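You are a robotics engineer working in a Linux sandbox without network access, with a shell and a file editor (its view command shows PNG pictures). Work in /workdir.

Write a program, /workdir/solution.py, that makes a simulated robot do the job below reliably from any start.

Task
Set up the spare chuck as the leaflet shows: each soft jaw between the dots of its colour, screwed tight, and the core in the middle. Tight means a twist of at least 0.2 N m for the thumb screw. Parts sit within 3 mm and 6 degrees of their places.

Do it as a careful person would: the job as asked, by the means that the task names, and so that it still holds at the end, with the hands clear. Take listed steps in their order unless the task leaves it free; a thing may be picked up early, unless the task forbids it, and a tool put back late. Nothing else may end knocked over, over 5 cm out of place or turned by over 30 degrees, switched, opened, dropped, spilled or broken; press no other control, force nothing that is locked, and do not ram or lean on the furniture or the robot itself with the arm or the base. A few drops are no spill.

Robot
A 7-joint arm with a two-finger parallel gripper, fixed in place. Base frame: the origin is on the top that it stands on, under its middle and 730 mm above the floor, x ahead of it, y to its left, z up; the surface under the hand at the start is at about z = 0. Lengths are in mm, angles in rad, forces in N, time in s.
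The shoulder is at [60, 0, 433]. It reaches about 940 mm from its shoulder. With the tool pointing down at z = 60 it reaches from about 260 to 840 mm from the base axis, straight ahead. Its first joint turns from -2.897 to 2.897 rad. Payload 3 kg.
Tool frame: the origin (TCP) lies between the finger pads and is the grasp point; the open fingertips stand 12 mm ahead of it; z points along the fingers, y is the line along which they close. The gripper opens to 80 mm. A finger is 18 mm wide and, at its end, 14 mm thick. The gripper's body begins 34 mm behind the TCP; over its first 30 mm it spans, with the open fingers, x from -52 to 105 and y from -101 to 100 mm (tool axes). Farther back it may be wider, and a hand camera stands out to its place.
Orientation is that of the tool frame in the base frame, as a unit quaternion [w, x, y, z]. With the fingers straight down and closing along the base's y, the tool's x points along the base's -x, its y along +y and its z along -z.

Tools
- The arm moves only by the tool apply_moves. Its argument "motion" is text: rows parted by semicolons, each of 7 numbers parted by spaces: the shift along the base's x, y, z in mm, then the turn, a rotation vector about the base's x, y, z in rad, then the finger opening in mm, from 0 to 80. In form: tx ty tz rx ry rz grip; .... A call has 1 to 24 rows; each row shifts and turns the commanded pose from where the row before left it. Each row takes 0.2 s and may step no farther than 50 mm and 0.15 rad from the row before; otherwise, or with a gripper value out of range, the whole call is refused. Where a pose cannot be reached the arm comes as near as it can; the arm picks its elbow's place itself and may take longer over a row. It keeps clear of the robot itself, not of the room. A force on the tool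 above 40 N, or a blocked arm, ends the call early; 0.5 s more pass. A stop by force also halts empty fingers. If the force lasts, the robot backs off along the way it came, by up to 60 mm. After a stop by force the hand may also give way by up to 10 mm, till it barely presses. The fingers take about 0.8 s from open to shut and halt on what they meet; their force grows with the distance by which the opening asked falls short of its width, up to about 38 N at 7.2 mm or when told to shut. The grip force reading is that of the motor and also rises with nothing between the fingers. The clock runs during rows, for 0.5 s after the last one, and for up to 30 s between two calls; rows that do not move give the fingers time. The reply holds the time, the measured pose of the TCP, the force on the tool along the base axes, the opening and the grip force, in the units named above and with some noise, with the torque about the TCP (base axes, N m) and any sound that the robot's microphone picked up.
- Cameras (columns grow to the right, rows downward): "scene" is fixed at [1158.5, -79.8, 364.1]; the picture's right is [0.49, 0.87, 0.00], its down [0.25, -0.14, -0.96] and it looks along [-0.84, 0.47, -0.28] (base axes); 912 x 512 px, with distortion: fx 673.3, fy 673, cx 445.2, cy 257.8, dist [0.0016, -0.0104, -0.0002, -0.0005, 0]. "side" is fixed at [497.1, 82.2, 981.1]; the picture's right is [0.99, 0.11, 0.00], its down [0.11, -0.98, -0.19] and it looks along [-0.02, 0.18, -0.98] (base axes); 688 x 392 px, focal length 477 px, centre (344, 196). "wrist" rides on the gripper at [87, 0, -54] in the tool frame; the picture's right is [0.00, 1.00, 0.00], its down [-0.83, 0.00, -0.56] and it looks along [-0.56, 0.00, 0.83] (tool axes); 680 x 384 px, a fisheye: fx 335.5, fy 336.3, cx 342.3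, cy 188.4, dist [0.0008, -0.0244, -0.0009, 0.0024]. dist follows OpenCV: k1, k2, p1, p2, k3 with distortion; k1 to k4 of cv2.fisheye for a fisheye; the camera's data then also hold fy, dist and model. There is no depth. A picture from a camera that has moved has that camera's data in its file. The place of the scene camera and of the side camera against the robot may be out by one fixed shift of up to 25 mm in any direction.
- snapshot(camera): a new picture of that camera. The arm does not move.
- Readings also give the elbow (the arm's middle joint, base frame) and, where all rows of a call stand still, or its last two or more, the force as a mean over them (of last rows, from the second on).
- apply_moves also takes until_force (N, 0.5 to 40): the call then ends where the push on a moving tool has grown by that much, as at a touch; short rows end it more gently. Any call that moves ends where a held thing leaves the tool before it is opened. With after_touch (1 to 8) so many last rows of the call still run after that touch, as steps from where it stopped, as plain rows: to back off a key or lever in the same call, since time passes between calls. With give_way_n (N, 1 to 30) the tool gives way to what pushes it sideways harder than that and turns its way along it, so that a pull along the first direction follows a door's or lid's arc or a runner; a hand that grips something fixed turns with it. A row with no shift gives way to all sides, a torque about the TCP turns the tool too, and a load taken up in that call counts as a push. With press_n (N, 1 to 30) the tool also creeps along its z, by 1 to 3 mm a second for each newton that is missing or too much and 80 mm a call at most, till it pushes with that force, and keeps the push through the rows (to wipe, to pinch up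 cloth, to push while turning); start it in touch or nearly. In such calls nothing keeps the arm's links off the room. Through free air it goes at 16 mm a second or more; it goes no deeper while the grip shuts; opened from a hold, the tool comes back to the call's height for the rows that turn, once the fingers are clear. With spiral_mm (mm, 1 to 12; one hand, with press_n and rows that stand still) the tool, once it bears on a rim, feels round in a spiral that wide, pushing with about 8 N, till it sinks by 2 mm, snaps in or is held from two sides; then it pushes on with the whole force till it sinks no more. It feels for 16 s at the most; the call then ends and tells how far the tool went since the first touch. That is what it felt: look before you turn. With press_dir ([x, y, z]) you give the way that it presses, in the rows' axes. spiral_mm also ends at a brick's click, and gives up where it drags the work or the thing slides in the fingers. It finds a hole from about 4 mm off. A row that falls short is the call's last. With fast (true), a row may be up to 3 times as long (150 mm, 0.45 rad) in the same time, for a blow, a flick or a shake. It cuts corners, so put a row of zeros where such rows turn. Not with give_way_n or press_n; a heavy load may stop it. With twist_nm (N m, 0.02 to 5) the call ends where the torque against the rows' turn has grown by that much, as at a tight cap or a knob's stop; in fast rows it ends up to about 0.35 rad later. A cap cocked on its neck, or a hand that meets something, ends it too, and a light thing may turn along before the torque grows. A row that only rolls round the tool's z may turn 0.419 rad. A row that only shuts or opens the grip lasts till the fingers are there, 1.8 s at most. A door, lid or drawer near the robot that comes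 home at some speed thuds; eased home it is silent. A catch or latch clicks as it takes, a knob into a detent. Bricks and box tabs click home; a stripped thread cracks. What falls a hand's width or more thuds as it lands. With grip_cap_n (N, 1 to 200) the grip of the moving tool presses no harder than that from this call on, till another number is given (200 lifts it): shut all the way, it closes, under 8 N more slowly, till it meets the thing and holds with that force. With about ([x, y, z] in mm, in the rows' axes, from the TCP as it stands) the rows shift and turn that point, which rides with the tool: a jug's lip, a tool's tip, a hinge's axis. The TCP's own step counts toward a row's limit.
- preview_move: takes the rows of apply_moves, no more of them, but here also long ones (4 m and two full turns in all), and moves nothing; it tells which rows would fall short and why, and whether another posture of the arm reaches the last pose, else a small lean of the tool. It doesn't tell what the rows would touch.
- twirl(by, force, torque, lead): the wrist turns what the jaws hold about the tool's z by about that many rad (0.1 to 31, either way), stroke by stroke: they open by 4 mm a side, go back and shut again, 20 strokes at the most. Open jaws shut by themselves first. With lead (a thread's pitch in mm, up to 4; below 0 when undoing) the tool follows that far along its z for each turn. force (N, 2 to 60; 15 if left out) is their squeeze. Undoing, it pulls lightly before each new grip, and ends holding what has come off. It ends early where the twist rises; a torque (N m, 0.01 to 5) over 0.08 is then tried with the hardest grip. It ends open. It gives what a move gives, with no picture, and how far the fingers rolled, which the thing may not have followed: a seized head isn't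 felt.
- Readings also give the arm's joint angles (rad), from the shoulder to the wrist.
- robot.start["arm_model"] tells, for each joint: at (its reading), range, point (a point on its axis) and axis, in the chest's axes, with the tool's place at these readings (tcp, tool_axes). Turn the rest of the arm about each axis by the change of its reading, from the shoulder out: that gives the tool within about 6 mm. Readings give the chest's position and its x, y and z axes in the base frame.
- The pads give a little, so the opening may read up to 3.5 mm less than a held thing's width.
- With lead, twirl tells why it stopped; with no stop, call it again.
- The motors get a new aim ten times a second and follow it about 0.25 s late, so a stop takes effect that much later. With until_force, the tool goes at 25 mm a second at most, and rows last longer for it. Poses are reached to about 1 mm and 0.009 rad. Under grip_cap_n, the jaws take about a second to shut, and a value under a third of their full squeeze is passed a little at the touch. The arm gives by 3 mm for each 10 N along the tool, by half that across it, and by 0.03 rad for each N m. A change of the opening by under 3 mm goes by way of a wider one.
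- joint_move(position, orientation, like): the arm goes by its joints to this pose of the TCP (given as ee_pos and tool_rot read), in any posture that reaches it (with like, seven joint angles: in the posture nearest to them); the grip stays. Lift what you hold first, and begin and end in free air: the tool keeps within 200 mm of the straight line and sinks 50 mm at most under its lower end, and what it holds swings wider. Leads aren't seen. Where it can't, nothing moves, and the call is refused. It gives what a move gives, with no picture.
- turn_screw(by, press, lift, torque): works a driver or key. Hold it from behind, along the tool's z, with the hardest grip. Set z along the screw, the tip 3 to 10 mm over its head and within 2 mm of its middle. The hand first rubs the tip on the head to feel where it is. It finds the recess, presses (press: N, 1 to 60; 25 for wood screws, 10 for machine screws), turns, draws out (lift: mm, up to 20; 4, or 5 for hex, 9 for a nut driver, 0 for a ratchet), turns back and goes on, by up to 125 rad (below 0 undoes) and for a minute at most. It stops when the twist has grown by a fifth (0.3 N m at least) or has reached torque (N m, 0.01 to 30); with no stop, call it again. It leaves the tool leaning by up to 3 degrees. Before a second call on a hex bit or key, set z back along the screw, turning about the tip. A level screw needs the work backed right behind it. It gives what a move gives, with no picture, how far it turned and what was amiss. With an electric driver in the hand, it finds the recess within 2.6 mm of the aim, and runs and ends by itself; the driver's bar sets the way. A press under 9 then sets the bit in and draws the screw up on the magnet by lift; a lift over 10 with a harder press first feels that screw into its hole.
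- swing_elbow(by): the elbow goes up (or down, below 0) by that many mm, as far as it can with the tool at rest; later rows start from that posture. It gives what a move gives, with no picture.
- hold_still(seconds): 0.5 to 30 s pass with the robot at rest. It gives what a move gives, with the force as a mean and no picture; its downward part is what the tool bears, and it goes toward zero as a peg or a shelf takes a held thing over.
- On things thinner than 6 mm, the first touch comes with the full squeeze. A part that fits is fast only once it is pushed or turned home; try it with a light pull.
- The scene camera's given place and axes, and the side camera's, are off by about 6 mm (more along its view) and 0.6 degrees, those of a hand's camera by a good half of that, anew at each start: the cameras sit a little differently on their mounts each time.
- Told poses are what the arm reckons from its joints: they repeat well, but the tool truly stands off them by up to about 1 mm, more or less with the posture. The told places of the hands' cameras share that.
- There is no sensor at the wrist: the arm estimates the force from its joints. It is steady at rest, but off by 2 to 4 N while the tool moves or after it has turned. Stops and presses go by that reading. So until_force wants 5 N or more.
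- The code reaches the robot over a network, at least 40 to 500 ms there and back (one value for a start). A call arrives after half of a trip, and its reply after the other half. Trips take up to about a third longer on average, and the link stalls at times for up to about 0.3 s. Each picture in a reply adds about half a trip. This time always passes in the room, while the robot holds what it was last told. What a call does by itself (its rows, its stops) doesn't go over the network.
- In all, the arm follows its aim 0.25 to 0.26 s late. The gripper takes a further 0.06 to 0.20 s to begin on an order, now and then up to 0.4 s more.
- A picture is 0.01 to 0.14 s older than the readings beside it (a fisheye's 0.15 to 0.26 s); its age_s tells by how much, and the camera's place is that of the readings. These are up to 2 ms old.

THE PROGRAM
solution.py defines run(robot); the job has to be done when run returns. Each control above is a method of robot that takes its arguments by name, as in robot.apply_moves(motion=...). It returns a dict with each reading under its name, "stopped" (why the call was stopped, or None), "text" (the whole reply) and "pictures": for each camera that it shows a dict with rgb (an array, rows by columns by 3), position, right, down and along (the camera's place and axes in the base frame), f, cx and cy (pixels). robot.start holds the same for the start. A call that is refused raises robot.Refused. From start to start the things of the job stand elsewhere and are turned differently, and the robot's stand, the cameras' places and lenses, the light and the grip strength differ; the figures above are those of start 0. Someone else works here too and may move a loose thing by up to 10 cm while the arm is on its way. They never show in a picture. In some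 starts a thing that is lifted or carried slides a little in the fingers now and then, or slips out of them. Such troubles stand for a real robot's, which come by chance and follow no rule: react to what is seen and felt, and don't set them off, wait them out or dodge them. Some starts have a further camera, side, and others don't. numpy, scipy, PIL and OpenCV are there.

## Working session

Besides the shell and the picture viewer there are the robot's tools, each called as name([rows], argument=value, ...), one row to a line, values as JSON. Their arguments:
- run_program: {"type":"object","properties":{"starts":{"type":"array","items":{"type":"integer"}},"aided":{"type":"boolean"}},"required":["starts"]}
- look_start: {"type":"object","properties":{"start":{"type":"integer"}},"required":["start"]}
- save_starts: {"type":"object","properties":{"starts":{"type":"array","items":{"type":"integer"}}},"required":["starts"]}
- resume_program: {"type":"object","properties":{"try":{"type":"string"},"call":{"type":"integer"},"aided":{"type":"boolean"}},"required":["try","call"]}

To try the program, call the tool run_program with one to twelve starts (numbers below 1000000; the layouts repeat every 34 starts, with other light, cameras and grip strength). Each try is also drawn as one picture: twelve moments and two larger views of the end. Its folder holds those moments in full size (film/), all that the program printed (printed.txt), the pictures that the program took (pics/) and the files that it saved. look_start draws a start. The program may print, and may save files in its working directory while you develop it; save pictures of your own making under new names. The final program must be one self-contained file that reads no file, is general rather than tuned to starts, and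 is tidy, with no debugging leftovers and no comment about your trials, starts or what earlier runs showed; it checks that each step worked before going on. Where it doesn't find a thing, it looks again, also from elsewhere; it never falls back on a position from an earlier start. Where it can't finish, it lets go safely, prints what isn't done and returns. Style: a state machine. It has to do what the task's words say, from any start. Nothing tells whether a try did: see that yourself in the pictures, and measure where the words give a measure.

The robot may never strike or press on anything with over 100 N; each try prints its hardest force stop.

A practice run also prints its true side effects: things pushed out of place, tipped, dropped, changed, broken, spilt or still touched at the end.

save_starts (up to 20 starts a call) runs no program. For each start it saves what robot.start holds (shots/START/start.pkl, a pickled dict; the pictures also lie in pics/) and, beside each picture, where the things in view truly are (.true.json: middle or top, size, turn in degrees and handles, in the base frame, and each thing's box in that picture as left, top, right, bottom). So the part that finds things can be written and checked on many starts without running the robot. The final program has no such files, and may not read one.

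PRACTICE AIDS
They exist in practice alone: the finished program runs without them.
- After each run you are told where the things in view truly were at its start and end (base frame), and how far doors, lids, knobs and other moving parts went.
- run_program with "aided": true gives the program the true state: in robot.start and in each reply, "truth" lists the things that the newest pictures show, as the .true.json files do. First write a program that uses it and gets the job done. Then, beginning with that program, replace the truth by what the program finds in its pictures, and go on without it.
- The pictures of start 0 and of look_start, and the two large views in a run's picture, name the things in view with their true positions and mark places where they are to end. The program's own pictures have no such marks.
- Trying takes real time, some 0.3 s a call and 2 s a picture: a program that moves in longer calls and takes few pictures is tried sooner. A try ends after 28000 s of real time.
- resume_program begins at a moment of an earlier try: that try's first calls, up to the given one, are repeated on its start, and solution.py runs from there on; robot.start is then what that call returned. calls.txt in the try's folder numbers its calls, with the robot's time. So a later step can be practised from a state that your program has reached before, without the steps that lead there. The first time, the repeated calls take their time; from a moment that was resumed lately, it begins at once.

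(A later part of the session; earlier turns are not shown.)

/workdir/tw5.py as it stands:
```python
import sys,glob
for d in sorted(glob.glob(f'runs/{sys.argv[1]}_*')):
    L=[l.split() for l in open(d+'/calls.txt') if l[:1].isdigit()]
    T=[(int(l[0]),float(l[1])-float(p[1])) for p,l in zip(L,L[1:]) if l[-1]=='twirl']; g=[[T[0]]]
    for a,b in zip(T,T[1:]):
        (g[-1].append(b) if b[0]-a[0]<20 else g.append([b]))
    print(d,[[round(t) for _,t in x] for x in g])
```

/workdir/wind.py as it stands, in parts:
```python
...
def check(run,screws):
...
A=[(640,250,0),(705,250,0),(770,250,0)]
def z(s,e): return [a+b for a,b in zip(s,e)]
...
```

```bash
cd /workdir && grep -n "open(\|np.load\|pickle\|imwrite\|truth\|debug\|TODO" solution.py; grep -n -i "start [0-9]\|trial\|earlier run" solution.py; sed -n 1,80p solution.py
```

```text
707:    def misses(trial):
708:        frame = frame_for(trial)
728:    def frame_for(trial):
729:        return nudged(start, trial @ freedom)
785:    def frame_for(trial):
786:        calibration.mount = nudged(pose(), trial[3:] * np.repeat([3, 0.004], 3))
787:        return nudged(start, trial[:3] @ on_the_level(20, 0.1))
"""Set up the spare chuck as its leaflet shows.

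The parts go in in the leaflet's order: depth stop, tenon blocks, soft jaws, thumb screws, core.
Everything is found with the wrist camera. Lengths are in mm, angles in rad, forces in N, and a
pose is a 4 x 4 matrix in the base frame unless its name says otherwise.
"""
import re
from dataclasses import dataclass, field, replace
from enum import Enum, auto
from functools import cached_property, lru_cache, partial
from itertools import islice, product

import cv2
import numpy as np
from scipy.spatial.transform import Rotation

X, Y, Z = np.eye(3)


# ---------------------------------------------------------------------------------------------
# Poses and shapes
# ---------------------------------------------------------------------------------------------

def unit(vector):
    return vector / np.maximum(np.linalg.norm(vector, axis=-1, keepdims=True), 1e-9)


def turn(axis, angle):
    """Rotation matrices about unit axes; both arguments may be arrays."""
    axis, angle = np.asarray(axis, float), np.asarray(angle, float)[..., None, None]
    cross = np.cross(np.eye(3), axis[..., None, :])
    return np.eye(3) + np.sin(angle) * cross + (1 - np.cos(angle)) * (cross @ cross)


def pose(position=(0, 0, 0), rotation=np.eye(3)):
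    position = np.asarray(position, float)
    result = np.zeros(np.broadcast_shapes(position.shape[:-1], rotation.shape[:-2]) + (4, 4))
    result[..., :3, :3], result[..., :3, 3], result[..., 3, 3] = rotation, position, 1
    return result


def shifted(frame, step):
    return pose(frame[..., :3, 3] + step, frame[..., :3, :3])


def nudged(frame, change):
    """The frame after a shift (change[:3]) and a turn about its own origin (change[3:])."""
    return pose(frame[:3, 3] + change[:3], Rotation.from_rotvec(change[3:]).as_matrix() @ frame[:3, :3])


def outward(frame, points):
    """Points given in a frame (or in many frames), expressed in its parent frame."""
    return points @ np.swapaxes(frame[..., :3, :3], -1, -2) + frame[..., None, :3, 3]


def inward(frame, points):
    return (points - frame[:3, 3]) @ frame[:3, :3]


def turn_between(start, end):
    return Rotation.from_matrix(end[..., :3, :3] @ np.swapaxes(start[..., :3, :3], -1, -2)).as_rotvec()


def grid(*ranges):
    """All combinations of the given values, one to a row."""
    return np.stack(np.meshgrid(*ranges, indexing="ij"), -1).reshape(-1, len(ranges))


def circle(radius, centre, count):
    """Points and tangents of a level circle."""
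    angle = (np.arange(count)[:, None] + 0.5) * 2 * np.pi / count
    cos, sin = np.cos(angle), np.sin(angle)
    return centre + radius * (cos * X + sin * Y), cos * Y - sin * X


def line(start, end, count):
    """Points and tangents of a straight edge, its corners left out."""
    start, end = np.asarray(start, float), np.asarray(end, float)
    share = np.arange(1, count + 1)[:, None] / (count + 1)
    return start + share * (end - start), np.ones_like(share) * unit(end - start)
```

View /workdir/runs/038_start264/film.png

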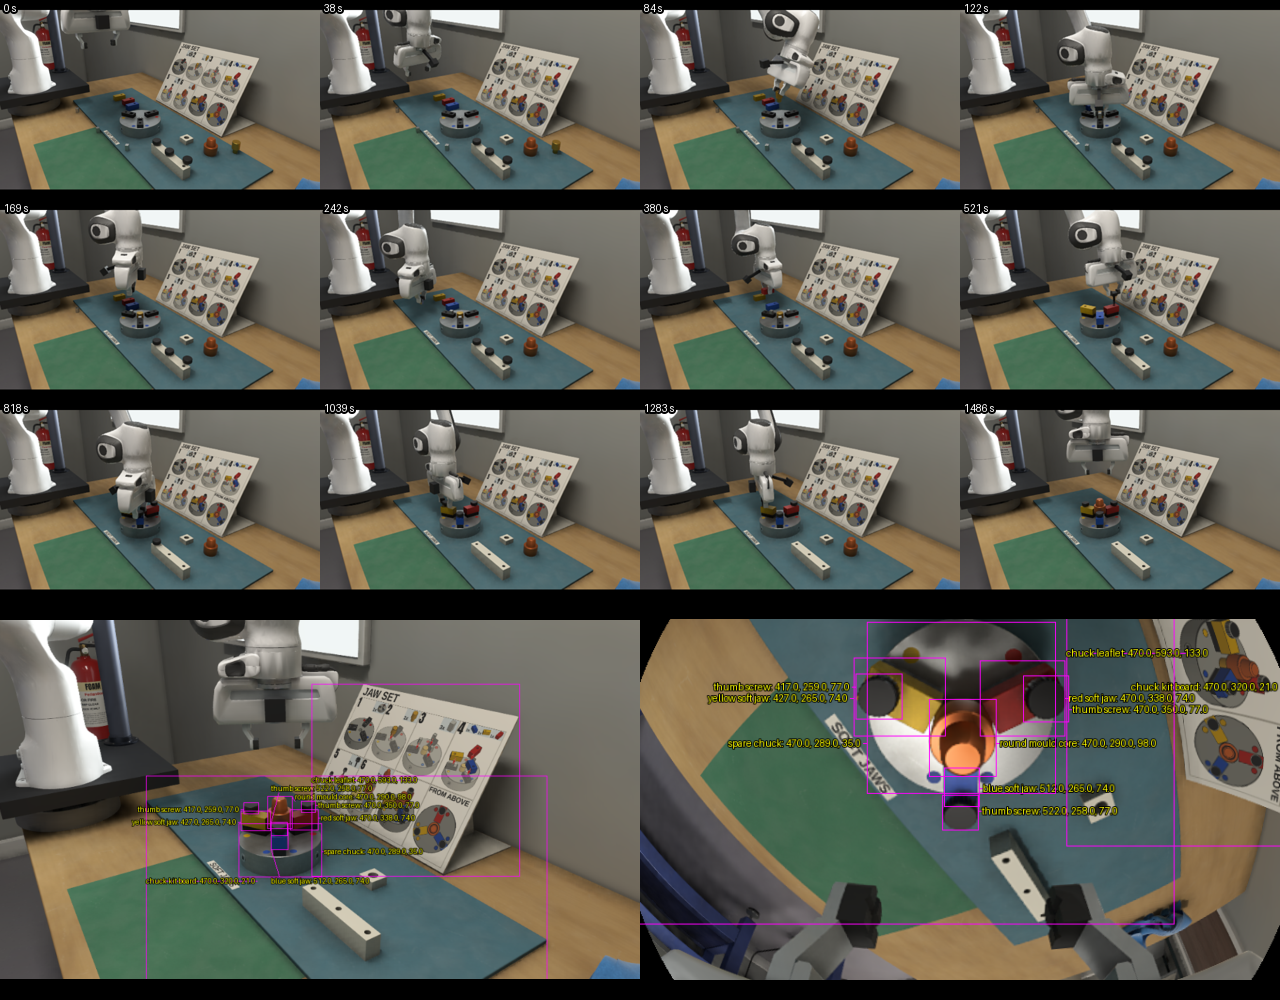

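```bash
cd /workdir && grep -n "twirl" runs/038_start264/calls.txt; sed -n '/twirl/,$p' runs/038_start264/calls.txt | tail -90 | cut -c1-200; grep -n "def tighten" -A75 solution.py
```

```text
362:362 602.1 s twirl
373:373 678.2 s twirl
382:382 707.9 s twirl
418:418 818.2 s twirl
427:427 893.3 s twirl
437:437 922.6 s twirl
477:477 1039.2 s twirl
486:486 1114.3 s twirl
497:497 1203.0 s twirl
508:508 1282.8 s twirl
521:521 1371.0 s twirl
532:532 1428.2 s twirl
482 1046.8 s hold_still
483 1046.9 s snapshot
484 1048.3 s apply_moves
485 1050.0 s apply_moves
486 1114.3 s twirl
487 1115.2 s apply_moves
488 1116.4 s apply_moves
489 1117.4 s apply_moves
490 1120.9 s joint_move
491 1122.0 s hold_still
492 1122.1 s snapshot
493 1123.6 s apply_moves
494 1124.4 s apply_moves
495 1125.2 s apply_moves
496 1126.6 s apply_moves
497 1203.0 s twirl
498 1203.9 s apply_moves
499 1205.1 s apply_moves
500 1206.1 s apply_moves
501 1207.6 s joint_move
502 1208.7 s hold_still
503 1208.8 s snapshot
504 1210.3 s apply_moves
505 1211.7 s apply_moves
506 1212.9 s apply_moves
507 1217.2 s apply_moves
508 1282.8 s twirl
509 1283.6 s apply_moves
510 1284.8 s apply_moves
511 1285.9 s apply_moves
512 1289.6 s joint_move
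513 1290.7 s hold_still
514 1290.8 s snapshot
515 1292.2 s apply_moves
516 1293.1 s apply_moves
517 1293.9 s apply_moves
518 1295.3 s apply_moves
519 1296.5 s apply_moves
520 1302.0 s apply_moves
521 1371.0 s twirl
522 1371.8 s apply_moves
523 1373.0 s apply_moves
524 1374.1 s apply_moves
525 1377.8 s joint_move
526 1378.9 s hold_still
527 1379.0 s snapshot
528 1380.5 s apply_moves
529 1381.9 s apply_moves
530 1383.1 s apply_moves
531 1386.9 s apply_moves
532 1428.2 s twirl
533 1429.5 s apply_moves
534 1430.7 s apply_moves
535 1431.8 s apply_moves
536 1434.1 s joint_move
537 1435.2 s hold_still
538 1435.3 s snapshot
539 1437.1 s apply_moves
540 1441.5 s joint_move
541 1442.6 s hold_still
542 1442.7 s snapshot
543 1444.0 s apply_moves
544 1444.8 s apply_moves
545 1446.8 s apply_moves
546 1448.6 s apply_moves
547 1449.4 s apply_moves
548 1452.1 s apply_moves
549 1455.8 s joint_move
550 1456.9 s hold_still
551 1457.0 s snapshot
552 1459.7 s apply_moves
553 1460.5 s apply_moves
554 1463.2 s apply_moves
555 1464.2 s apply_moves
556 1465.4 s apply_moves
557 1466.4 s apply_moves
558 1469.5 s joint_move
559 1470.6 s hold_still
560 1470.7 s snapshot
561 1472.3 s joint_move
562 1473.4 s hold_still
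563 1473.5 s snapshot
564 1477.0 s joint_move
565 1478.1 s hold_still
566 1478.2 s snapshot
567 1481.6 s joint_move
568 1482.7 s hold_still
569 1482.8 s snapshot
570 1484.7 s apply_moves
571 1485.7 s apply_moves
2086:    def tighten(self):
2087-        """Twirl a screw till it takes the torque and is seen to be down.
2088-
2089-        A twirl does not feel a screw that is tight already. A plain turn does, but its twist is read so roughly that
2090-        it counts only once the screw has been given more turns than its thread is long.
2091-        """
2092-        arm = self.arm
2093-        seat = next(seat for seat in self.current_step() if seat.filled and not self.is_done(seat))
2094-        arm.set_opening(38)
2095-        head = self.scene.fitted(seat).position + (24 + SCREW.thread) * Z
2096-        tools = pose(head, tool_rotation(np.arange(24) * np.pi / 12, 0))
2097-        choice = self.planner.cheapest([[tool, drawn_back(tool, 60)] for tool in tools], np.zeros(24), 38, None)
2098-        if choice is None:
2099-            raise Setback(f"the {seat.name} is out of reach")
2100-        self.travel(choice[2])
2101-        above, felt, overrun = drawn_back(tools[choice[1]], 60), False, False
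2102-        for twirls in range(1, 11):
2103-            pictures = [self.snap()]
2104-            self.see_chuck(pictures)
2105-            height = self.screw_height(seat, pictures)
2106-            if height is None:
2107-                raise Setback(f"the {seat.name} is not seen in its hole")
2108-            if felt and height < NEARLY_DOWN:
2109-                print(f"{seat.name}: tight")
2110-                self.tight.append(seat)
2111-                return State.CHOOSE
2112-            tool = pose(self.scene.fitted(seat).position + (24 + max(height, 3.5)) * Z, above[:3, :3])
2113-            arm.settle(shifted(tool, 20 * Z))
2114-            arm.slide(tool, pace=5, until_force=8)
2115-            if arm.stopped:
2116-                raise Setback(f"the hand met something on its way to the {seat.name}")
2117-            felt = overrun and self.resists_turning() or self.twirls_home()
2118-            overrun |= height < NEARLY_DOWN and twirls * TWIRL / (2 * np.pi) * THREAD_PITCH > SCREW.thread + 2
2119-            arm.set_opening(38)
2120-            arm.slide(shifted(arm.tool, 20 * Z), pace=10)
2121-            arm.slide(shifted(arm.tool, (above[2, 3] - arm.position[2]) * Z))
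2122-            arm.swing(choice[2])
2123-        raise Setback(f"the {seat.name} does not get tight")
2124-
2125-    def recover(self):
2126-        """Get the hand free, and put down what it still holds."""
2127-        arm = self.arm
2128-        if self.transfer:
2129-            self.planner.shun(self.transfer)
2130-        if self.held is not None and self.transfer.grasp.fits(arm.width):
2131-            arm.slide(shifted(arm.tool, 30 * Z), pace=8, until_force=15)
2132-            transfer = self.planner.put_back(self.transfer)
2133-            if transfer:
2134-                self.transfer = transfer
2135-                return State.SET_DOWN
2136-        if self.held is not None:
2137-            self.trails[self.held.kind] = list(np.linspace(self.transfer.part.position, arm.position, 5))
2138-            self.held = None
2139-        self.withdraw()
2140-        return State.TAKE_STOCK if self.calibration.done else State.FIND_CHUCK
2141-
2142-    def take_stock(self):
2143-        """Find the chuck anew and see which seats are filled."""
2144-        for picture in self.look(self.scene.chuck.position + 80 * Z, 280):
2145-            views = self.views([picture], self.scene.chuck)
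2146-            guesses = self.scene.chuck, Body(CHUCK, find_dots(picture, self.scene.chuck.position, 150)[0])
2147-            chucks = [fit_edges(guess, views, on_the_level(3, 0.03), (6, 3, 2)) for guess in guesses]
2148-            chuck = max(chucks, key=lambda chuck: share_met(chuck, views))
2149-            if share_met(chuck, views) > 0.45:
2150-                self.scene.move_chuck(chuck)
2151-        self.review(2)
2152-        return State.SEARCH
2153-
2154-    def final_check(self):
2155-        self.review(3)
2156-        return State.CHOOSE if self.current_step() else State.PARK
2157-
2158-    def park(self):
2159-        self.withdraw()
2160-        return State.DONE
2161-
```

```bash
cd /workdir; ls -ld --time-style=full-iso runs/035_start240 runs/035_start251 runs/036_* runs/037_* runs/038_* | awk '{print $7,$9}' | cut -c1-8,19-; ls -l --time-style=full-iso solution.py; df -h /workdir | tail -1; grep -n "def twirls_home" -A32 solution.py; grep -n "def resists_turning" -A22 solution.py
```

```text
19:53:17 runs/035_start240
19:54:55 runs/035_start251
20:02:23 runs/036_start240
20:27:10 runs/037_start252
20:25:17 runs/037_start253
20:29:02 runs/037_start254
20:24:32 runs/037_start255
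20:24:44 runs/037_start256
20:26:41 runs/037_start257
20:25:47 runs/037_start258
20:24:47 runs/037_start259
20:24:27 runs/037_start260
20:24:48 runs/037_start261
20:24:06 runs/037_start262
20:24:04 runs/037_start263
20:56:03 runs/038_start261
21:01:16 runs/038_start264
20:54:08 runs/038_start265
20:54:25 runs/038_start266
20:55:13 runs/038_start267
20:54:25 runs/038_start268
20:52:43 runs/038_start269
20:55:13 runs/038_start270
20:55:47 runs/038_start271
20:52:48 runs/038_start272
20:54:49 runs/038_start273
20:54:58 runs/038_start274
-rw-r--r-- 1 agent agent 111694 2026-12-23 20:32:28.515490055 +0000 solution.py
/dev/vda        252G  9.1G   73G  12% /
1873:    def twirls_home(self):
1874-        """Give the screw between the fingers some turns; whether it took the tightening torque."""
1875-        self.arm.call("twirl", by=TWIRL, force=15, torque=TIGHTENING_TORQUE, lead=THREAD_PITCH)
1876-        slipped_at = re.search(r"too hard.* ([\d.]+) N m", self.arm.stopped)
1877-        return "torque asked" in self.arm.stopped or bool(slipped_at) and float(slipped_at[1]) > TORQUE_NEEDED + 0.06
1878-
1879-    def let_go(self):
1880-        """Open the fingers a little and draw them back."""
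1881-        self.arm.set_opening(self.transfer.grasp.release)
1882-        self.held = None
1883-        self.arm.slide(drawn_back(self.arm.tool, 20), pace=8)
1884-        self.arm.slide(drawn_back(self.arm.tool, 45))
1885-
1886-    def withdraw(self):
1887-        """Open the fingers, draw them back from what is near, and raise the hand."""
1888-        arm = self.arm
1889-        arm.set_opening(max(arm.width + RELEASE, 30))
1890-        if self.scene.clearance(outward(arm.tool, self.riders())) < 25:
1891-            arm.slide(drawn_back(arm.tool, 60), pace=10, until_force=15)
1892-        arm.slide(shifted(arm.tool, max(230 - arm.position[2], 0) * Z))
1893-
1894-    # ----- The states -----
1895-
1896-    def find_chuck(self):
1897-        for azimuth in SEARCH_AZIMUTHS:
1898-            heading = turn(Z, azimuth)
1899-            tool = pose(heading @ (370, 0, 450) + (60, 0, 0), tool_rotation(azimuth, 0.3))
1900-            self.travel(self.arm.kinematics.solve(tool[None])[0][0])
1901-            frame, score = find_dots(self.snap(), heading @ (450, 0, 0), 600)
1902-            if score > 4:
1903-                break
1904-        else:
1905-            raise Setback("the chuck is not in sight")
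1867:    def resists_turning(self):
1868-        """Grip the screw between the fingers and turn it a little; whether it took the tightening torque."""
1869-        self.arm.set_opening(0)
1870-        self.arm.rows(np.r_[0, 0, 0, -0.04 * Z], 14, twist_nm=TIGHTENING_TORQUE + 0.03)
1871-        return "torque grew" in self.arm.stopped
1872-
1873-    def twirls_home(self):
1874-        """Give the screw between the fingers some turns; whether it took the tightening torque."""
1875-        self.arm.call("twirl", by=TWIRL, force=15, torque=TIGHTENING_TORQUE, lead=THREAD_PITCH)
1876-        slipped_at = re.search(r"too hard.* ([\d.]+) N m", self.arm.stopped)
1877-        return "torque asked" in self.arm.stopped or bool(slipped_at) and float(slipped_at[1]) > TORQUE_NEEDED + 0.06
1878-
1879-    def let_go(self):
1880-        """Open the fingers a little and draw them back."""
1881-        self.arm.set_opening(self.transfer.grasp.release)
1882-        self.held = None
1883-        self.arm.slide(drawn_back(self.arm.tool, 20), pace=8)
1884-        self.arm.slide(drawn_back(self.arm.tool, 45))
1885-
1886-    def withdraw(self):
1887-        """Open the fingers, draw them back from what is near, and raise the hand."""
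1888-        arm = self.arm
1889-        arm.set_opening(max(arm.width + RELEASE, 30))
```

run_program(starts=[275,276,277,278,279,280,281,282,283,284], aided=false)

```text
start 275: the program ran to its end; ended at 1134 s after 429 calls; force stops 0; side effects: none; picture: runs/039_start275/film.png
truly, at the start (base frame, mm): depth stop middle [602.0, 196.0, 28.0], turned -56.0 degrees; tenon block middle [198.0, 168.0, 19.0], turned -110.0 degrees; red soft jaw middle [235.0, 348.0, 20.0], turned 90.0 degrees; tenon block middle [241.0, 411.0, 19.0], turned 54.0 degrees; yellow soft jaw middle [125.0, 330.0, 20.0], turned -89.0 degrees; tenon block middle [345.0, 332.0, 19.0], turned 41.0 degrees; blue soft jaw middle [300.0, 348.0, 20.0], turned 90.0 degrees; round mould core middle [729.0, 359.0, 35.0], turned -125.0 degrees; thumb screw middle [640.0, 250.0, 33.0], turned 0.0 degrees; thumb screw middle [705.0, 250.0, 33.0], turned 0.0 degrees; thumb screw middle [770.0, 250.0, 33.0], turned 0.0 degrees; spare chuck middle [470.0, 290.0, 35.0], turned 0.0 degrees; chuck kit board middle [470.0, 320.0, 21.0], turned 0.0 degrees
truly, at the end (base frame, mm): depth stop middle [470.0, 289.0, 52.0], turned -72.0 degrees; red soft jaw middle [470.0, 339.0, 74.0], turned 90.0 degrees; tenon block middle [502.0, 271.0, 63.0], turned -30.0 degrees; yellow soft jaw middle [428.0, 265.0, 74.0], turned -150.0 degrees; tenon block middle [438.0, 271.0, 63.0], turned 120.0 degrees; blue soft jaw middle [513.0, 265.0, 74.0], turned -30.0 degrees; round mould core middle [470.0, 289.0, 98.0], turned -49.0 degrees; thumb screw middle [417.0, 259.0, 77.0], turned -10.0 degrees; thumb screw middle [523.0, 259.0, 77.0], turned -66.0 degrees; thumb screw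 middle [470.0, 350.0, 77.0], turned -69.0 degrees; spare chuck middle [470.0, 289.0, 35.0], turned 0.0 degrees; chuck kit board middle [470.0, 320.0, 21.0], turned 0.0 degrees; chuck leaflet middle [470.0, 593.0, 133.0], turned 0.0 degrees
depth stop: in place
tenon block at blue: in place
tenon block at yellow: in place
tenon block at red: in place
red soft jaw: in place
yellow soft jaw: in place
blue soft jaw: in place
insert: the thumb screw at blue does not go in
insert: the thumb screw at blue does not go in
thumb screw at blue: in place
thumb screw at blue: tight
thumb screw at red: in place
thumb screw at red: tight
thumb screw at yellow: in place
thumb screw at yellow: tight
core: in place
The chuck is set up.

start 276: the program ran to its end; ended at 1061 s after 432 calls; force stops 0; side effects: none; picture: runs/039_start276/film.png
truly, at the start (base frame, mm): depth stop middle [798.0, 389.0, 28.0], turned 108.0 degrees; tenon block middle [373.0, 354.0, 19.0], turned -65.0 degrees; red soft jaw middle [235.0, 348.0, 20.0], turned 90.0 degrees; tenon block middle [489.0, 416.0, 19.0], turned 53.0 degrees; yellow soft jaw middle [98.0, 332.0, 20.0], turned 143.0 degrees; tenon block middle [73.0, 227.0, 19.0], turned -169.0 degrees; blue soft jaw middle [295.0, 335.0, 20.0], turned 31.0 degrees; round mould core middle [740.0, 370.0, 35.0], turned 0.0 degrees; thumb screw middle [640.0, 250.0, 33.0], turned 0.0 degrees; thumb screw middle [705.0, 250.0, 33.0], turned 0.0 degrees; thumb screw middle [770.0, 250.0, 33.0], turned 0.0 degrees; spare chuck middle [470.0, 290.0, 35.0], turned 0.0 degrees; chuck kit board middle [470.0, 320.0, 21.0], turned 0.0 degrees
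truly, at the end (base frame, mm): depth stop middle [470.0, 289.0, 52.0], turned -135.0 degrees; tenon block middle [438.0, 271.0, 63.0], turned 30.0 degrees; red soft jaw middle [470.0, 338.0, 74.0], turned 90.0 degrees; tenon block middle [502.0, 270.0, 63.0], turned 150.0 degrees; yellow soft jaw middle [427.0, 265.0, 74.0], turned -150.0 degrees; blue soft jaw middle [512.0, 264.0, 74.0], turned -30.0 degrees; round mould core middle [470.0, 290.0, 98.0], turned -104.0 degrees; thumb screw middle [470.0, 350.0, 77.0], turned -68.0 degrees; thumb screw middle [417.0, 259.0, 77.0], turned -6.0 degrees; thumb screw middle [523.0, 259.0, 77.0], turned -71.0 degrees; spare chuck middle [470.0, 289.0, 35.0], turned 0.0 degrees; chuck kit board middle [470.0, 320.0, 21.0], turned 0.0 degrees; chuck leaflet middle [470.0, 593.0, 133.0], turned 0.0 degrees
depth stop: in place
tenon block at blue: in place
tenon block at yellow: in place
tenon block at red: in place
red soft jaw: in place
yellow soft jaw: in place
blue soft jaw: in place
thumb screw at blue: in place
thumb screw at blue: tight
thumb screw at red: in place
thumb screw at red: tight
thumb screw at yellow: in place
thumb screw at yellow: tight
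core: in place
The chuck is set up.

start 277: the program ran to its end; ended at 1568 s after 574 calls; force stops 0; side effects: none; picture: runs/039_start277/film.png
truly, at the start (base frame, mm): depth stop middle [337.0, 234.0, 28.0], turned -145.0 degrees; tenon block middle [364.0, 187.0, 19.0], turned -18.0 degrees; red soft jaw middle [255.0, 367.0, 20.0], turned -87.0 degrees; tenon block middle [359.0, 344.0, 19.0], turned 52.0 degrees; yellow soft jaw middle [102.0, 358.0, 20.0], turned 38.0 degrees; tenon block middle [225.0, 192.0, 19.0], turned -130.0 degrees; blue soft jaw middle [300.0, 348.0, 20.0], turned 90.0 degrees; round mould core middle [740.0, 370.0, 35.0], turned 0.0 degrees; thumb screw middle [640.0, 250.0, 33.0], turned 0.0 degrees; thumb screw middle [705.0, 250.0, 33.0], turned 0.0 degrees; thumb screw middle [770.0, 250.0, 33.0], turned 0.0 degrees
truly, at the end (base frame, mm): depth stop middle [470.0, 289.0, 52.0], turned -158.0 degrees; tenon block middle [470.0, 326.0, 63.0], turned -1.0 degrees; red soft jaw middle [469.0, 339.0, 74.0], turned 89.0 degrees; tenon block middle [501.0, 271.0, 63.0], turned -120.0 degrees; yellow soft jaw middle [427.0, 265.0, 74.0], turned -151.0 degrees; tenon block middle [437.0, 271.0, 63.0], turned -150.0 degrees; blue soft jaw middle [512.0, 264.0, 74.0], turned -31.0 degrees; round mould core middle [888.0, 413.0, 30.0], turned -179.0 degrees; thumb screw middle [470.0, 350.0, 77.0], turned -63.0 degrees; thumb screw middle [522.0, 259.0, 77.0], turned -66.0 degrees; thumb screw middle [417.0, 259.0, 77.0], turned 2.0 degrees
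depth stop: in place
tenon block at blue: in place
tenon block at yellow: in place
tenon block at red: in place
red soft jaw: in place
yellow soft jaw: in place
blue soft jaw: in place
thumb screw at blue: in place
thumb screw at blue: tight
thumb screw at red: in place
thumb screw at red: tight
thumb screw at yellow: in place
thumb screw at yellow: tight
insert: a move was stopped: the held thing left the tool; the commanded pose is now the measured one
pick: lifting was stopped: stopped in row 9: the held thing left the tool; the commanded pose is now the measured one
search: no core is to be found
Not done: core

start 278: the program ran to its end; ended at 1157 s after 445 calls; force stops 0; side effects: none; picture: runs/039_start278/film.png
truly, at the start (base frame, mm): depth stop middle [593.0, 415.0, 28.0], turned -89.0 degrees; tenon block middle [218.0, 269.0, 19.0], turned 117.0 degrees; red soft jaw middle [215.0, 359.0, 20.0], turned 96.0 degrees; tenon block middle [263.0, 369.0, 19.0], turned -41.0 degrees; yellow soft jaw middle [89.0, 363.0, 20.0], turned -89.0 degrees; tenon block middle [435.0, 396.0, 19.0], turned -1.0 degrees; blue soft jaw middle [300.0, 348.0, 20.0], turned 90.0 degrees; round mould core middle [740.0, 370.0, 35.0], turned 0.0 degrees; thumb screw middle [640.0, 250.0, 33.0], turned 0.0 degrees; thumb screw middle [705.0, 250.0, 33.0], turned 0.0 degrees; thumb screw middle [770.0, 250.0, 33.0], turned 0.0 degrees; spare chuck middle [470.0, 290.0, 35.0], turned 0.0 degrees; chuck kit board middle [470.0, 320.0, 21.0], turned 0.0 degrees
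truly, at the end (base frame, mm): depth stop middle [470.0, 290.0, 52.0], turned 158.0 degrees; red soft jaw middle [470.0, 339.0, 74.0], turned 89.0 degrees; yellow soft jaw middle [427.0, 265.0, 74.0], turned -150.0 degrees; blue soft jaw middle [512.0, 265.0, 74.0], turned -30.0 degrees; round mould core middle [470.0, 290.0, 98.0], turned -105.0 degrees; thumb screw middle [417.0, 259.0, 77.0], turned 0.0 degrees; thumb screw middle [470.0, 350.0, 77.0], turned -52.0 degrees; thumb screw middle [523.0, 259.0, 77.0], turned -53.0 degrees; spare chuck middle [470.0, 289.0, 35.0], turned 0.0 degrees; chuck kit board middle [470.0, 320.0, 21.0], turned 0.0 degrees; chuck leaflet middle [470.0, 593.0, 133.0], turned 0.0 degrees
approach: the depth stop is not seen where it was
depth stop: in place
tenon block at blue: in place
tenon block at yellow: in place
tenon block at red: in place
red soft jaw: in place
yellow soft jaw: in place
blue soft jaw: in place
thumb screw at blue: in place
thumb screw at blue: tight
thumb screw at red: in place
thumb screw at red: tight
thumb screw at yellow: in place
thumb screw at yellow: tight
core: in place
The chuck is set up.

start 279: the program ran to its end; ended at 1207 s after 505 calls; force stops 0; side effects: none; picture: runs/039_start279/film.png
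truly, at the start (base frame, mm): depth stop middle [599.0, 367.0, 28.0], turned 121.0 degrees; tenon block middle [365.0, 226.0, 19.0], turned 175.0 degrees; red soft jaw middle [234.0, 363.0, 20.0], turned 139.0 degrees; tenon block middle [405.0, 426.0, 19.0], turned 44.0 degrees; yellow soft jaw middle [102.0, 355.0, 20.0], turned -170.0 degrees; tenon block middle [89.0, 247.0, 19.0], turned 40.0 degrees; blue soft jaw middle [320.0, 355.0, 20.0], turned -29.0 degrees; round mould core middle [754.0, 383.0, 35.0], turned -23.0 degrees; thumb screw middle [640.0, 250.0, 33.0], turned 0.0 degrees; thumb screw middle [705.0, 250.0, 33.0], turned 0.0 degrees; thumb screw middle [770.0, 250.0, 33.0], turned 0.0 degrees; spare chuck middle [470.0, 290.0, 35.0], turned 0.0 degrees; chuck kit board middle [470.0, 320.0, 21.0], turned 0.0 degrees; chuck leaflet middle [474.0, 595.0, 133.0], turned -1.0 degrees
truly, at the end (base frame, mm): depth stop middle [470.0, 289.0, 52.0], turned -164.0 degrees; tenon block middle [438.0, 271.0, 63.0], turned -150.0 degrees; red soft jaw middle [471.0, 339.0, 74.0], turned 91.0 degrees; tenon block middle [470.0, 327.0, 63.0], turned 0.0 degrees; yellow soft jaw middle [428.0, 265.0, 74.0], turned -150.0 degrees; tenon block middle [502.0, 271.0, 63.0], turned -120.0 degrees; blue soft jaw middle [512.0, 265.0, 74.0], turned -30.0 degrees; round mould core middle [471.0, 291.0, 98.0], turned -127.0 degrees; thumb screw middle [417.0, 259.0, 77.0], turned 10.0 degrees; thumb screw middle [523.0, 259.0, 77.0], turned -62.0 degrees; thumb screw middle [470.0, 350.0, 77.0], turned -53.0 degrees; spare chuck middle [470.0, 289.0, 35.0], turned 0.0 degrees; chuck kit board middle [470.0, 320.0, 21.0], turned 0.0 degrees; chuck leaflet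 middle [474.0, 595.0, 133.0], turned -1.0 degrees
depth stop: in place
tenon block at yellow: in place
tenon block at red: in place
approach: the tenon block is not seen where it was
tenon block at blue: in place
red soft jaw: in place
yellow soft jaw: in place
blue soft jaw: in place
thumb screw at blue: in place
thumb screw at blue: tight
thumb screw at red: in place
thumb screw at red: tight
thumb screw at yellow: in place
thumb screw at yellow: tight
core: in place
The chuck is set up.

start 280: the program ran to its end; ended at 1072 s after 424 calls; force stops 0; side effects: none; picture: runs/039_start280/film.png
truly, at the start (base frame, mm): depth stop middle [405.0, 170.0, 28.0], turned 43.0 degrees; tenon block middle [350.0, 455.0, 19.0], turned -174.0 degrees; red soft jaw middle [227.0, 329.0, 20.0], turned 113.0 degrees; tenon block middle [445.0, 389.0, 19.0], turned -116.0 degrees; yellow soft jaw middle [170.0, 348.0, 20.0], turned 90.0 degrees; tenon block middle [101.0, 280.0, 19.0], turned -36.0 degrees; blue soft jaw middle [316.0, 333.0, 20.0], turned -95.0 degrees; round mould core middle [740.0, 370.0, 35.0], turned 0.0 degrees; thumb screw middle [640.0, 250.0, 33.0], turned 0.0 degrees; thumb screw middle [705.0, 250.0, 33.0], turned 0.0 degrees; thumb screw middle [770.0, 250.0, 33.0], turned 0.0 degrees; spare chuck middle [470.0, 290.0, 35.0], turned 0.0 degrees; chuck kit board middle [470.0, 320.0, 21.0], turned 0.0 degrees
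truly, at the end (base frame, mm): depth stop middle [470.0, 289.0, 52.0], turned 42.0 degrees; tenon block middle [470.0, 326.0, 63.0], turned 180.0 degrees; red soft jaw middle [470.0, 339.0, 74.0], turned 89.0 degrees; tenon block middle [502.0, 271.0, 63.0], turned -31.0 degrees; yellow soft jaw middle [428.0, 265.0, 74.0], turned -151.0 degrees; tenon block middle [438.0, 271.0, 63.0], turned -60.0 degrees; blue soft jaw middle [513.0, 265.0, 74.0], turned -30.0 degrees; round mould core middle [470.0, 290.0, 98.0], turned -103.0 degrees; thumb screw middle [470.0, 351.0, 77.0], turned -37.0 degrees; thumb screw middle [523.0, 259.0, 77.0], turned -54.0 degrees; thumb screw middle [417.0, 259.0, 77.0], turned 7.0 degrees; spare chuck middle [470.0, 290.0, 35.0], turned 0.0 degrees; chuck kit board middle [470.0, 320.0, 21.0], turned 0.0 degrees; chuck leaflet middle [482.0, 597.0, 133.0], turned -1.0 degrees
depth stop: in place
tenon block at blue: in place
tenon block at yellow: in place
tenon block at red: in place
red soft jaw: in place
yellow soft jaw: in place
blue soft jaw: in place
thumb screw at blue: in place
thumb screw at blue: tight
thumb screw at red: in place
thumb screw at red: tight
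thumb screw at yellow: in place
thumb screw at yellow: tight
core: in place
The chuck is set up.

start 281: the program ran to its end; ended at 1149 s after 460 calls; force stops 0; side effects: none; picture: runs/039_start281/film.png
truly, at the start (base frame, mm): depth stop middle [560.0, 446.0, 28.0], turned -178.0 degrees; tenon block middle [230.0, 139.0, 6.0], turned 139.0 degrees; red soft jaw middle [235.0, 348.0, 20.0], turned 90.0 degrees; tenon block middle [303.0, 444.0, 19.0], turned -64.0 degrees; yellow soft jaw middle [76.0, 360.0, 20.0], turned -91.0 degrees; tenon block middle [273.0, 263.0, 19.0], turned 115.0 degrees; blue soft jaw middle [318.0, 336.0, 20.0], turned -39.0 degrees; round mould core middle [740.0, 370.0, 35.0], turned 0.0 degrees; thumb screw middle [640.0, 250.0, 33.0], turned 0.0 degrees; thumb screw middle [705.0, 250.0, 33.0], turned 0.0 degrees; thumb screw middle [770.0, 250.0, 33.0], turned 0.0 degrees; spare chuck middle [470.0, 290.0, 35.0], turned 0.0 degrees; chuck kit board middle [470.0, 320.0, 21.0], turned 0.0 degrees
truly, at the end (base frame, mm): depth stop middle [470.0, 289.0, 52.0], turned -89.0 degrees; tenon block middle [502.0, 270.0, 63.0], turned -30.0 degrees; red soft jaw middle [471.0, 339.0, 74.0], turned 91.0 degrees; tenon block middle [471.0, 326.0, 63.0], turned -90.0 degrees; yellow soft jaw middle [427.0, 265.0, 74.0], turned -150.0 degrees; tenon block middle [438.0, 271.0, 63.0], turned 120.0 degrees; blue soft jaw middle [513.0, 264.0, 74.0], turned -30.0 degrees; round mould core middle [470.0, 289.0, 98.0], turned -104.0 degrees; thumb screw middle [417.0, 259.0, 77.0], turned 20.0 degrees; thumb screw middle [523.0, 259.0, 77.0], turned -71.0 degrees; thumb screw middle [470.0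, 350.0, 77.0], turned -41.0 degrees; spare chuck middle [470.0, 289.0, 35.0], turned 0.0 degrees; chuck kit board middle [470.0, 320.0, 21.0], turned 0.0 degrees; chuck leaflet middle [470.0, 593.0, 133.0], turned 0.0 degrees
depth stop: in place
tenon block at yellow: in place
tenon block at red: in place
tenon block at blue: in place
red soft jaw: in place
yellow soft jaw: in place
blue soft jaw: in place
thumb screw at blue: in place
thumb screw at blue: tight
thumb screw at red: in place
thumb screw at red: tight
thumb screw at yellow: in place
thumb screw at yellow: tight
core: in place
The chuck is set up.

start 282: the program ran to its end; ended at 1054 s after 426 calls; force stops 0; side effects: none; picture: runs/039_start282/film.png
truly, at the start (base frame, mm): depth stop middle [608.0, 186.0, 28.0], turned -113.0 degrees; tenon block middle [603.0, 324.0, 19.0], turned 125.0 degrees; red soft jaw middle [251.0, 343.0, 20.0], turned 93.0 degrees; tenon block middle [401.0, 444.0, 19.0], turned -17.0 degrees; yellow soft jaw middle [135.0, 357.0, 20.0], turned 168.0 degrees; tenon block middle [140.0, 434.0, 19.0], turned -21.0 degrees; blue soft jaw middle [307.0, 362.0, 20.0], turned 106.0 degrees; round mould core middle [740.0, 370.0, 35.0], turned 0.0 degrees; thumb screw middle [638.0, 266.0, 33.0], turned 118.0 degrees; thumb screw middle [705.0, 250.0, 33.0], turned 0.0 degrees; thumb screw middle [770.0, 250.0, 33.0], turned 0.0 degrees; spare chuck middle [470.0, 290.0, 35.0], turned 0.0 degrees; chuck kit board middle [470.0, 320.0, 21.0], turned 0.0 degrees; chuck leaflet middle [470.0, 593.0, 133.0], turned 0.0 degrees
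truly, at the end (base frame, mm): depth stop middle [470.0, 289.0, 52.0], turned -105.0 degrees; tenon block middle [502.0, 270.0, 63.0], turned 60.0 degrees; red soft jaw middle [470.0, 339.0, 74.0], turned 91.0 degrees; tenon block middle [438.0, 271.0, 63.0], turned 120.0 degrees; yellow soft jaw middle [428.0, 265.0, 74.0], turned -150.0 degrees; tenon block middle [471.0, 326.0, 63.0], turned -90.0 degrees; blue soft jaw middle [513.0, 265.0, 74.0], turned -29.0 degrees; round mould core middle [470.0, 290.0, 98.0], turned -90.0 degrees; thumb screw middle [470.0, 350.0, 77.0], turned 144.0 degrees; thumb screw middle [417.0, 259.0, 77.0], turned -34.0 degrees; thumb screw middle [523.0, 259.0, 77.0], turned 6.0 degrees; spare chuck middle [470.0, 289.0, 35.0], turned 0.0 degrees; chuck kit board middle [470.0, 320.0, 21.0], turned 0.0 degrees; chuck leaflet middle [470.0, 593.0, 133.0], turned 0.0 degrees
depth stop: in place
tenon block at blue: in place
tenon block at yellow: in place
tenon block at red: in place
red soft jaw: in place
yellow soft jaw: in place
blue soft jaw: in place
thumb screw at red: in place
thumb screw at red: tight
thumb screw at blue: in place
thumb screw at blue: tight
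thumb screw at yellow: in place
thumb screw at yellow: tight
core: in place
The chuck is set up.

start 283: the program ran to its end; ended at 1177 s after 436 calls; force stops 0; side effects: none; picture: runs/039_start283/film.png
truly, at the start (base frame, mm): depth stop middle [602.0, 192.0, 28.0], turned 114.0 degrees; tenon block middle [113.0, 289.0, 19.0], turned 156.0 degrees; red soft jaw middle [235.0, 348.0, 20.0], turned 90.0 degrees; tenon block middle [413.0, 185.0, 19.0], turned -82.0 degrees; yellow soft jaw middle [79.0, 350.0, 20.0], turned 30.0 degrees; tenon block middle [323.0, 272.0, 19.0], turned 26.0 degrees; blue soft jaw middle [293.0, 339.0, 20.0], turned -8.0 degrees; round mould core middle [746.0, 357.0, 35.0], turned -55.0 degrees; thumb screw middle [640.0, 250.0, 33.0], turned 0.0 degrees; thumb screw middle [705.0, 250.0, 33.0], turned 0.0 degrees; thumb screw middle [765.0, 231.0, 33.0], turned -101.0 degrees; spare chuck middle [470.0, 290.0, 35.0], turned 0.0 degrees; chuck kit board middle [470.0, 320.0, 21.0], turned 0.0 degrees
truly, at the end (base frame, mm): depth stop middle [471.0, 289.0, 52.0], turned 116.0 degrees; tenon block middle [438.0, 271.0, 63.0], turned 120.0 degrees; red soft jaw middle [470.0, 338.0, 74.0], turned 89.0 degrees; yellow soft jaw middle [427.0, 265.0, 74.0], turned -150.0 degrees; tenon block middle [502.0, 271.0, 63.0], turned -30.0 degrees; blue soft jaw middle [513.0, 265.0, 74.0], turned -30.0 degrees; round mould core middle [470.0, 290.0, 98.0], turned -142.0 degrees; thumb screw middle [417.0, 259.0, 77.0], turned -53.0 degrees; thumb screw middle [523.0, 259.0, 77.0], turned -79.0 degrees; thumb screw middle [470.0, 350.0, 77.0], turned -137.0 degrees; spare chuck middle [470.0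, 289.0, 35.0], turned 0.0 degrees; chuck kit board middle [470.0, 320.0, 21.0], turned 0.0 degrees; chuck leaflet middle [470.0, 593.0, 133.0], turned 0.0 degrees
depth stop: in place
tenon block at blue: in place
tenon block at yellow: in place
tenon block at red: in place
red soft jaw: in place
yellow soft jaw: in place
blue soft jaw: in place
approach: the thumb screw is not seen where it was
thumb screw at red: in place
thumb screw at red: tight
thumb screw at blue: in place
thumb screw at blue: tight
thumb screw at yellow: in place
thumb screw at yellow: tight
core: in place
The chuck is set up.

start 284: the program ran to its end; ended at 1090 s after 434 calls; force stops 0; side effects: none; picture: runs/039_start284/film.png
truly, at the start (base frame, mm): depth stop middle [628.0, 375.0, 28.0], turned 145.0 degrees; tenon block middle [237.0, 198.0, 19.0], turned 7.0 degrees; red soft jaw middle [285.0, 298.0, 20.0], turned 90.0 degrees; tenon block middle [283.0, 413.0, 19.0], turned -83.0 degrees; yellow soft jaw middle [159.0, 303.0, 20.0], turned 7.0 degrees; tenon block middle [276.0, 92.0, 11.0], turned -103.0 degrees; blue soft jaw middle [363.0, 297.0, 20.0], turned -156.0 degrees; round mould core middle [805.0, 314.0, 35.0], turned -70.0 degrees; thumb screw middle [690.0, 200.0, 33.0], turned 0.0 degrees; thumb screw middle [755.0, 200.0, 33.0], turned 0.0 degrees; thumb screw middle [820.0, 200.0, 33.0], turned 0.0 degrees; chuck leaflet middle [520.0, 542.0, 133.0], turned 0.0 degrees
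truly, at the end (base frame, mm): depth stop middle [520.0, 239.0, 52.0], turned 175.0 degrees; tenon block middle [488.0, 221.0, 63.0], turned 30.0 degrees; red soft jaw middle [520.0, 288.0, 74.0], turned 90.0 degrees; tenon block middle [552.0, 221.0, 63.0], turned -30.0 degrees; yellow soft jaw middle [477.0, 214.0, 74.0], turned -149.0 degrees; tenon block middle [520.0, 276.0, 63.0], turned -90.0 degrees; blue soft jaw middle [562.0, 215.0, 74.0], turned -30.0 degrees; round mould core middle [520.0, 239.0, 98.0], turned -175.0 degrees; thumb screw middle [467.0, 208.0, 77.0], turned -8.0 degrees; thumb screw middle [573.0, 209.0, 77.0], turned -64.0 degrees; thumb screw middle [520.0, 300.0, 77.0], turned -40.0 degrees; spare chuck middle [520.0, 239.0, 35.0], turned 0.0 degrees; chuck kit board middle [520.0, 270.0, 21.0], turned 0.0 degrees; chuck leaflet middle [520.0, 542.0, 133.0], turned 0.0 degrees
depth stop: in place
tenon block at blue: in place
tenon block at yellow: in place
tenon block at red: in place
red soft jaw: in place
yellow soft jaw: in place
blue soft jaw: in place
thumb screw at blue: in place
thumb screw at blue: tight
thumb screw at red: in place
thumb screw at red: tight
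thumb screw at yellow: in place
thumb screw at yellow: tight
core: in place
The chuck is set up.
```

```bash
cd /workdir && cat > w39.py <<'E'
from wind import *
check('039_start275',z(A,[(417,259,-10),(523,259,-66),(470,350,-69)]))
check('039_start276',z(A,[(470,350,-68),(417,259,-6),(523,259,-71)]))
check('039_start277',z(A,[(470,350,-63),(522,259,-66),(417,259,2)]))
check('039_start278',z(A,[(417,259,0),(470,350,-52),(523,259,-53)]))
check('039_start279',z(A,[(417,259,10),(523,259,-62),(470,350,-53)]))
check('039_start280',z(A,[(470,351,-37),(523,259,-54),(417,259,7)]))
check('039_start281',z(A,[(417,259,20),(523,259,-71),(470,350,-41)]))
check('039_start282',z([(638,266,118)]+A[1:],[(470,350,144),(417,259,-34),(523,259,6)]))
check('039_start283',z(A[:2]+[(765,231,-101)],[(417,259,-53),(523,259,-79),(470,350,-137)]))
check('039_start284',z([(690,200,0),(755,200,0),(820,200,0)],[(467,208,-8),(573,209,-64),(520,300,-40)]))
E
python3 w39.py; python3 tw5.py 039; tail -130 runs/039_start277/calls.txt | awk '{printf "%s:%s:%s  ",$1,$2,$4} END{print ""}'; ls runs/039_start277/pics | grep wrist.png | tail -50 | tr '\n' ' '
```

```text
039_start275 [-18, -21, -21]
039_start276 [-22, -20, -21]
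039_start277 [-18, -19, -19]
039_start278 [-28, -21, -15]
039_start279 [-18, -17, -20]
039_start280 [-20, -23, -19]
039_start281 [-16, -22, -18]
039_start282 [-19, -18, -16]
039_start283 [-23, -18, -20]
039_start284 [-20, -19, -24]
runs/039_start275 [[64, 65, 19], [66, 65, 18], [65, 66, 17]]
runs/039_start276 [[64, 63, 17], [63, 64, 19], [64, 63, 30]]
runs/039_start277 [[64, 63, 65], [64, 64, 19], [63, 63, 67, 61]]
runs/039_start278 [[64, 63, 42], [64, 63, 19], [63, 64, 39]]
runs/039_start279 [[64, 65, 18], [65, 65, 30], [65, 65, 27]]
runs/039_start280 [[65, 65, 28], [64, 65, 18], [63, 65, 29]]
runs/039_start281 [[63, 63, 78], [63, 62, 19], [63, 62, 17]]
runs/039_start282 [[65, 64, 16], [64, 64, 18], [65, 64, 17]]
runs/039_start283 [[64, 63, 52], [67, 67, 18], [66, 66, 43]]
runs/039_start284 [[65, 65, 17], [64, 65, 64], [65, 64, 26]]
445:1330.1:apply_moves  446:1333.7:apply_moves  447:1335.1:apply_moves  448:1337.0:apply_moves  449:1338.9:joint_move  450:1340.2:hold_still  451:1340.6:snapshot  452:1342.8:joint_move  453:1344.2:hold_still  454:1344.5:snapshot  455:1348.3:joint_move  456:1349.6:hold_still  457:1349.9:snapshot  458:1352.4:joint_move  459:1353.7:hold_still  460:1354.0:snapshot  461:1357.5:joint_move  462:1358.9:hold_still  463:1359.3:snapshot  464:1362.5:joint_move  465:1363.8:hold_still  466:1364.2:snapshot  467:1366.0:joint_move  468:1369.0:joint_move  469:1370.2:joint_move  470:1371.5:hold_still  471:1371.9:snapshot  472:1374.4:joint_move  473:1375.7:hold_still  474:1376.1:snapshot  475:1378.6:joint_move  476:1379.9:hold_still  477:1380.2:snapshot  478:1383.6:joint_move  479:1385.0:hold_still  480:1385.4:snapshot  481:1387.8:joint_move  482:1389.2:hold_still  483:1389.6:snapshot  484:1393.5:joint_move  485:1394.8:hold_still  486:1395.2:snapshot  487:1398.4:joint_move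  488:1399.8:hold_still  489:1400.1:snapshot  490:1401.9:joint_move  491:1405.4:joint_move  492:1406.8:joint_move  493:1408.2:hold_still  494:1408.5:snapshot  495:1412.3:joint_move  496:1413.6:hold_still  497:1414.0:snapshot  498:1418.1:joint_move  499:1419.5:hold_still  500:1419.8:snapshot  501:1424.0:joint_move  502:1425.3:hold_still  503:1425.6:snapshot  504:1433.6:joint_move  505:1435.0:hold_still  506:1435.3:snapshot  507:1438.0:joint_move  508:1440.6:joint_move  509:1443.2:joint_move  510:1444.5:joint_move  511:1445.9:hold_still  512:1446.2:snapshot  513:1450.8:joint_move  514:1452.1:hold_still  515:1452.5:snapshot  516:1454.6:joint_move  517:1455.9:hold_still  518:1456.2:snapshot  519:1461.4:joint_move  520:1462.8:hold_still  521:1463.1:snapshot  522:1465.4:joint_move  523:1467.7:joint_move  524:1470.1:joint_move  525:1472.4:joint_move  526:1473.8:hold_still  527:1474.1:snapshot  528:1477.1:joint_move  529:1478.4:hold_still  530:1478.8:snapshot  531:1482.3:joint_move  532:1483.7:hold_still  533:1484.0:snapshot  534:1489.9:joint_move  535:1491.3:hold_still  536:1491.6:snapshot  537:1497.3:joint_move  538:1498.6:hold_still  539:1499.0:snapshot  540:1500.7:joint_move  541:1503.7:joint_move  542:1506.6:joint_move  543:1507.8:joint_move  544:1509.2:hold_still  545:1509.6:snapshot  546:1513.4:joint_move  547:1514.8:hold_still  548:1515.1:snapshot  549:1519.8:joint_move  550:1524.0:joint_move  551:1525.4:hold_still  552:1525.7:snapshot  553:1529.5:joint_move  554:1530.8:hold_still  555:1531.2:snapshot  556:1533.8:joint_move  557:1535.1:hold_still  558:1535.4:snapshot  559:1538.7:joint_move  560:1540.0:hold_still  561:1540.3:snapshot  562:1546.4:joint_move  563:1547.7:hold_still  564:1548.1:snapshot  565:1550.4:joint_move  566:1553.6:joint_move  567:1556.2:joint_move  568:1558.5:joint_move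  569:1561.1:joint_move  570:1563.2:joint_move  571:1564.6:hold_still  572:1565.0:snapshot  573:1566.6:apply_moves  574:1567.8:apply_moves  
397_wrist.png 406_wrist.png 410_wrist.png 422_wrist.png 432_wrist.png 443_wrist.png 457_wrist.png 461_wrist.png 474_wrist.png 477_wrist.png 480_wrist.png 483_wrist.png 486_wrist.png 489_wrist.png 494_wrist.png 504_wrist.png 507_wrist.png 510_wrist.png 513_wrist.png 516_wrist.png 519_wrist.png 524_wrist.png 527_wrist.png 530_wrist.png 533_wrist.png 536_wrist.png 540_wrist.png 543_wrist.png 548_wrist.png 551_wrist.png 554_wrist.png 557_wrist.png 560_wrist.png 566_wrist.png 569_wrist.png 572_wrist.png 575_wrist.png 582_wrist.png 585_wrist.png 588_wrist.png 591_wrist.png 594_wrist.png 600_wrist.png 603_wrist.png 607_wrist.png 610_wrist.png 613_wrist.png 616_wrist.png 620_wrist.png 628_wrist.png 
```

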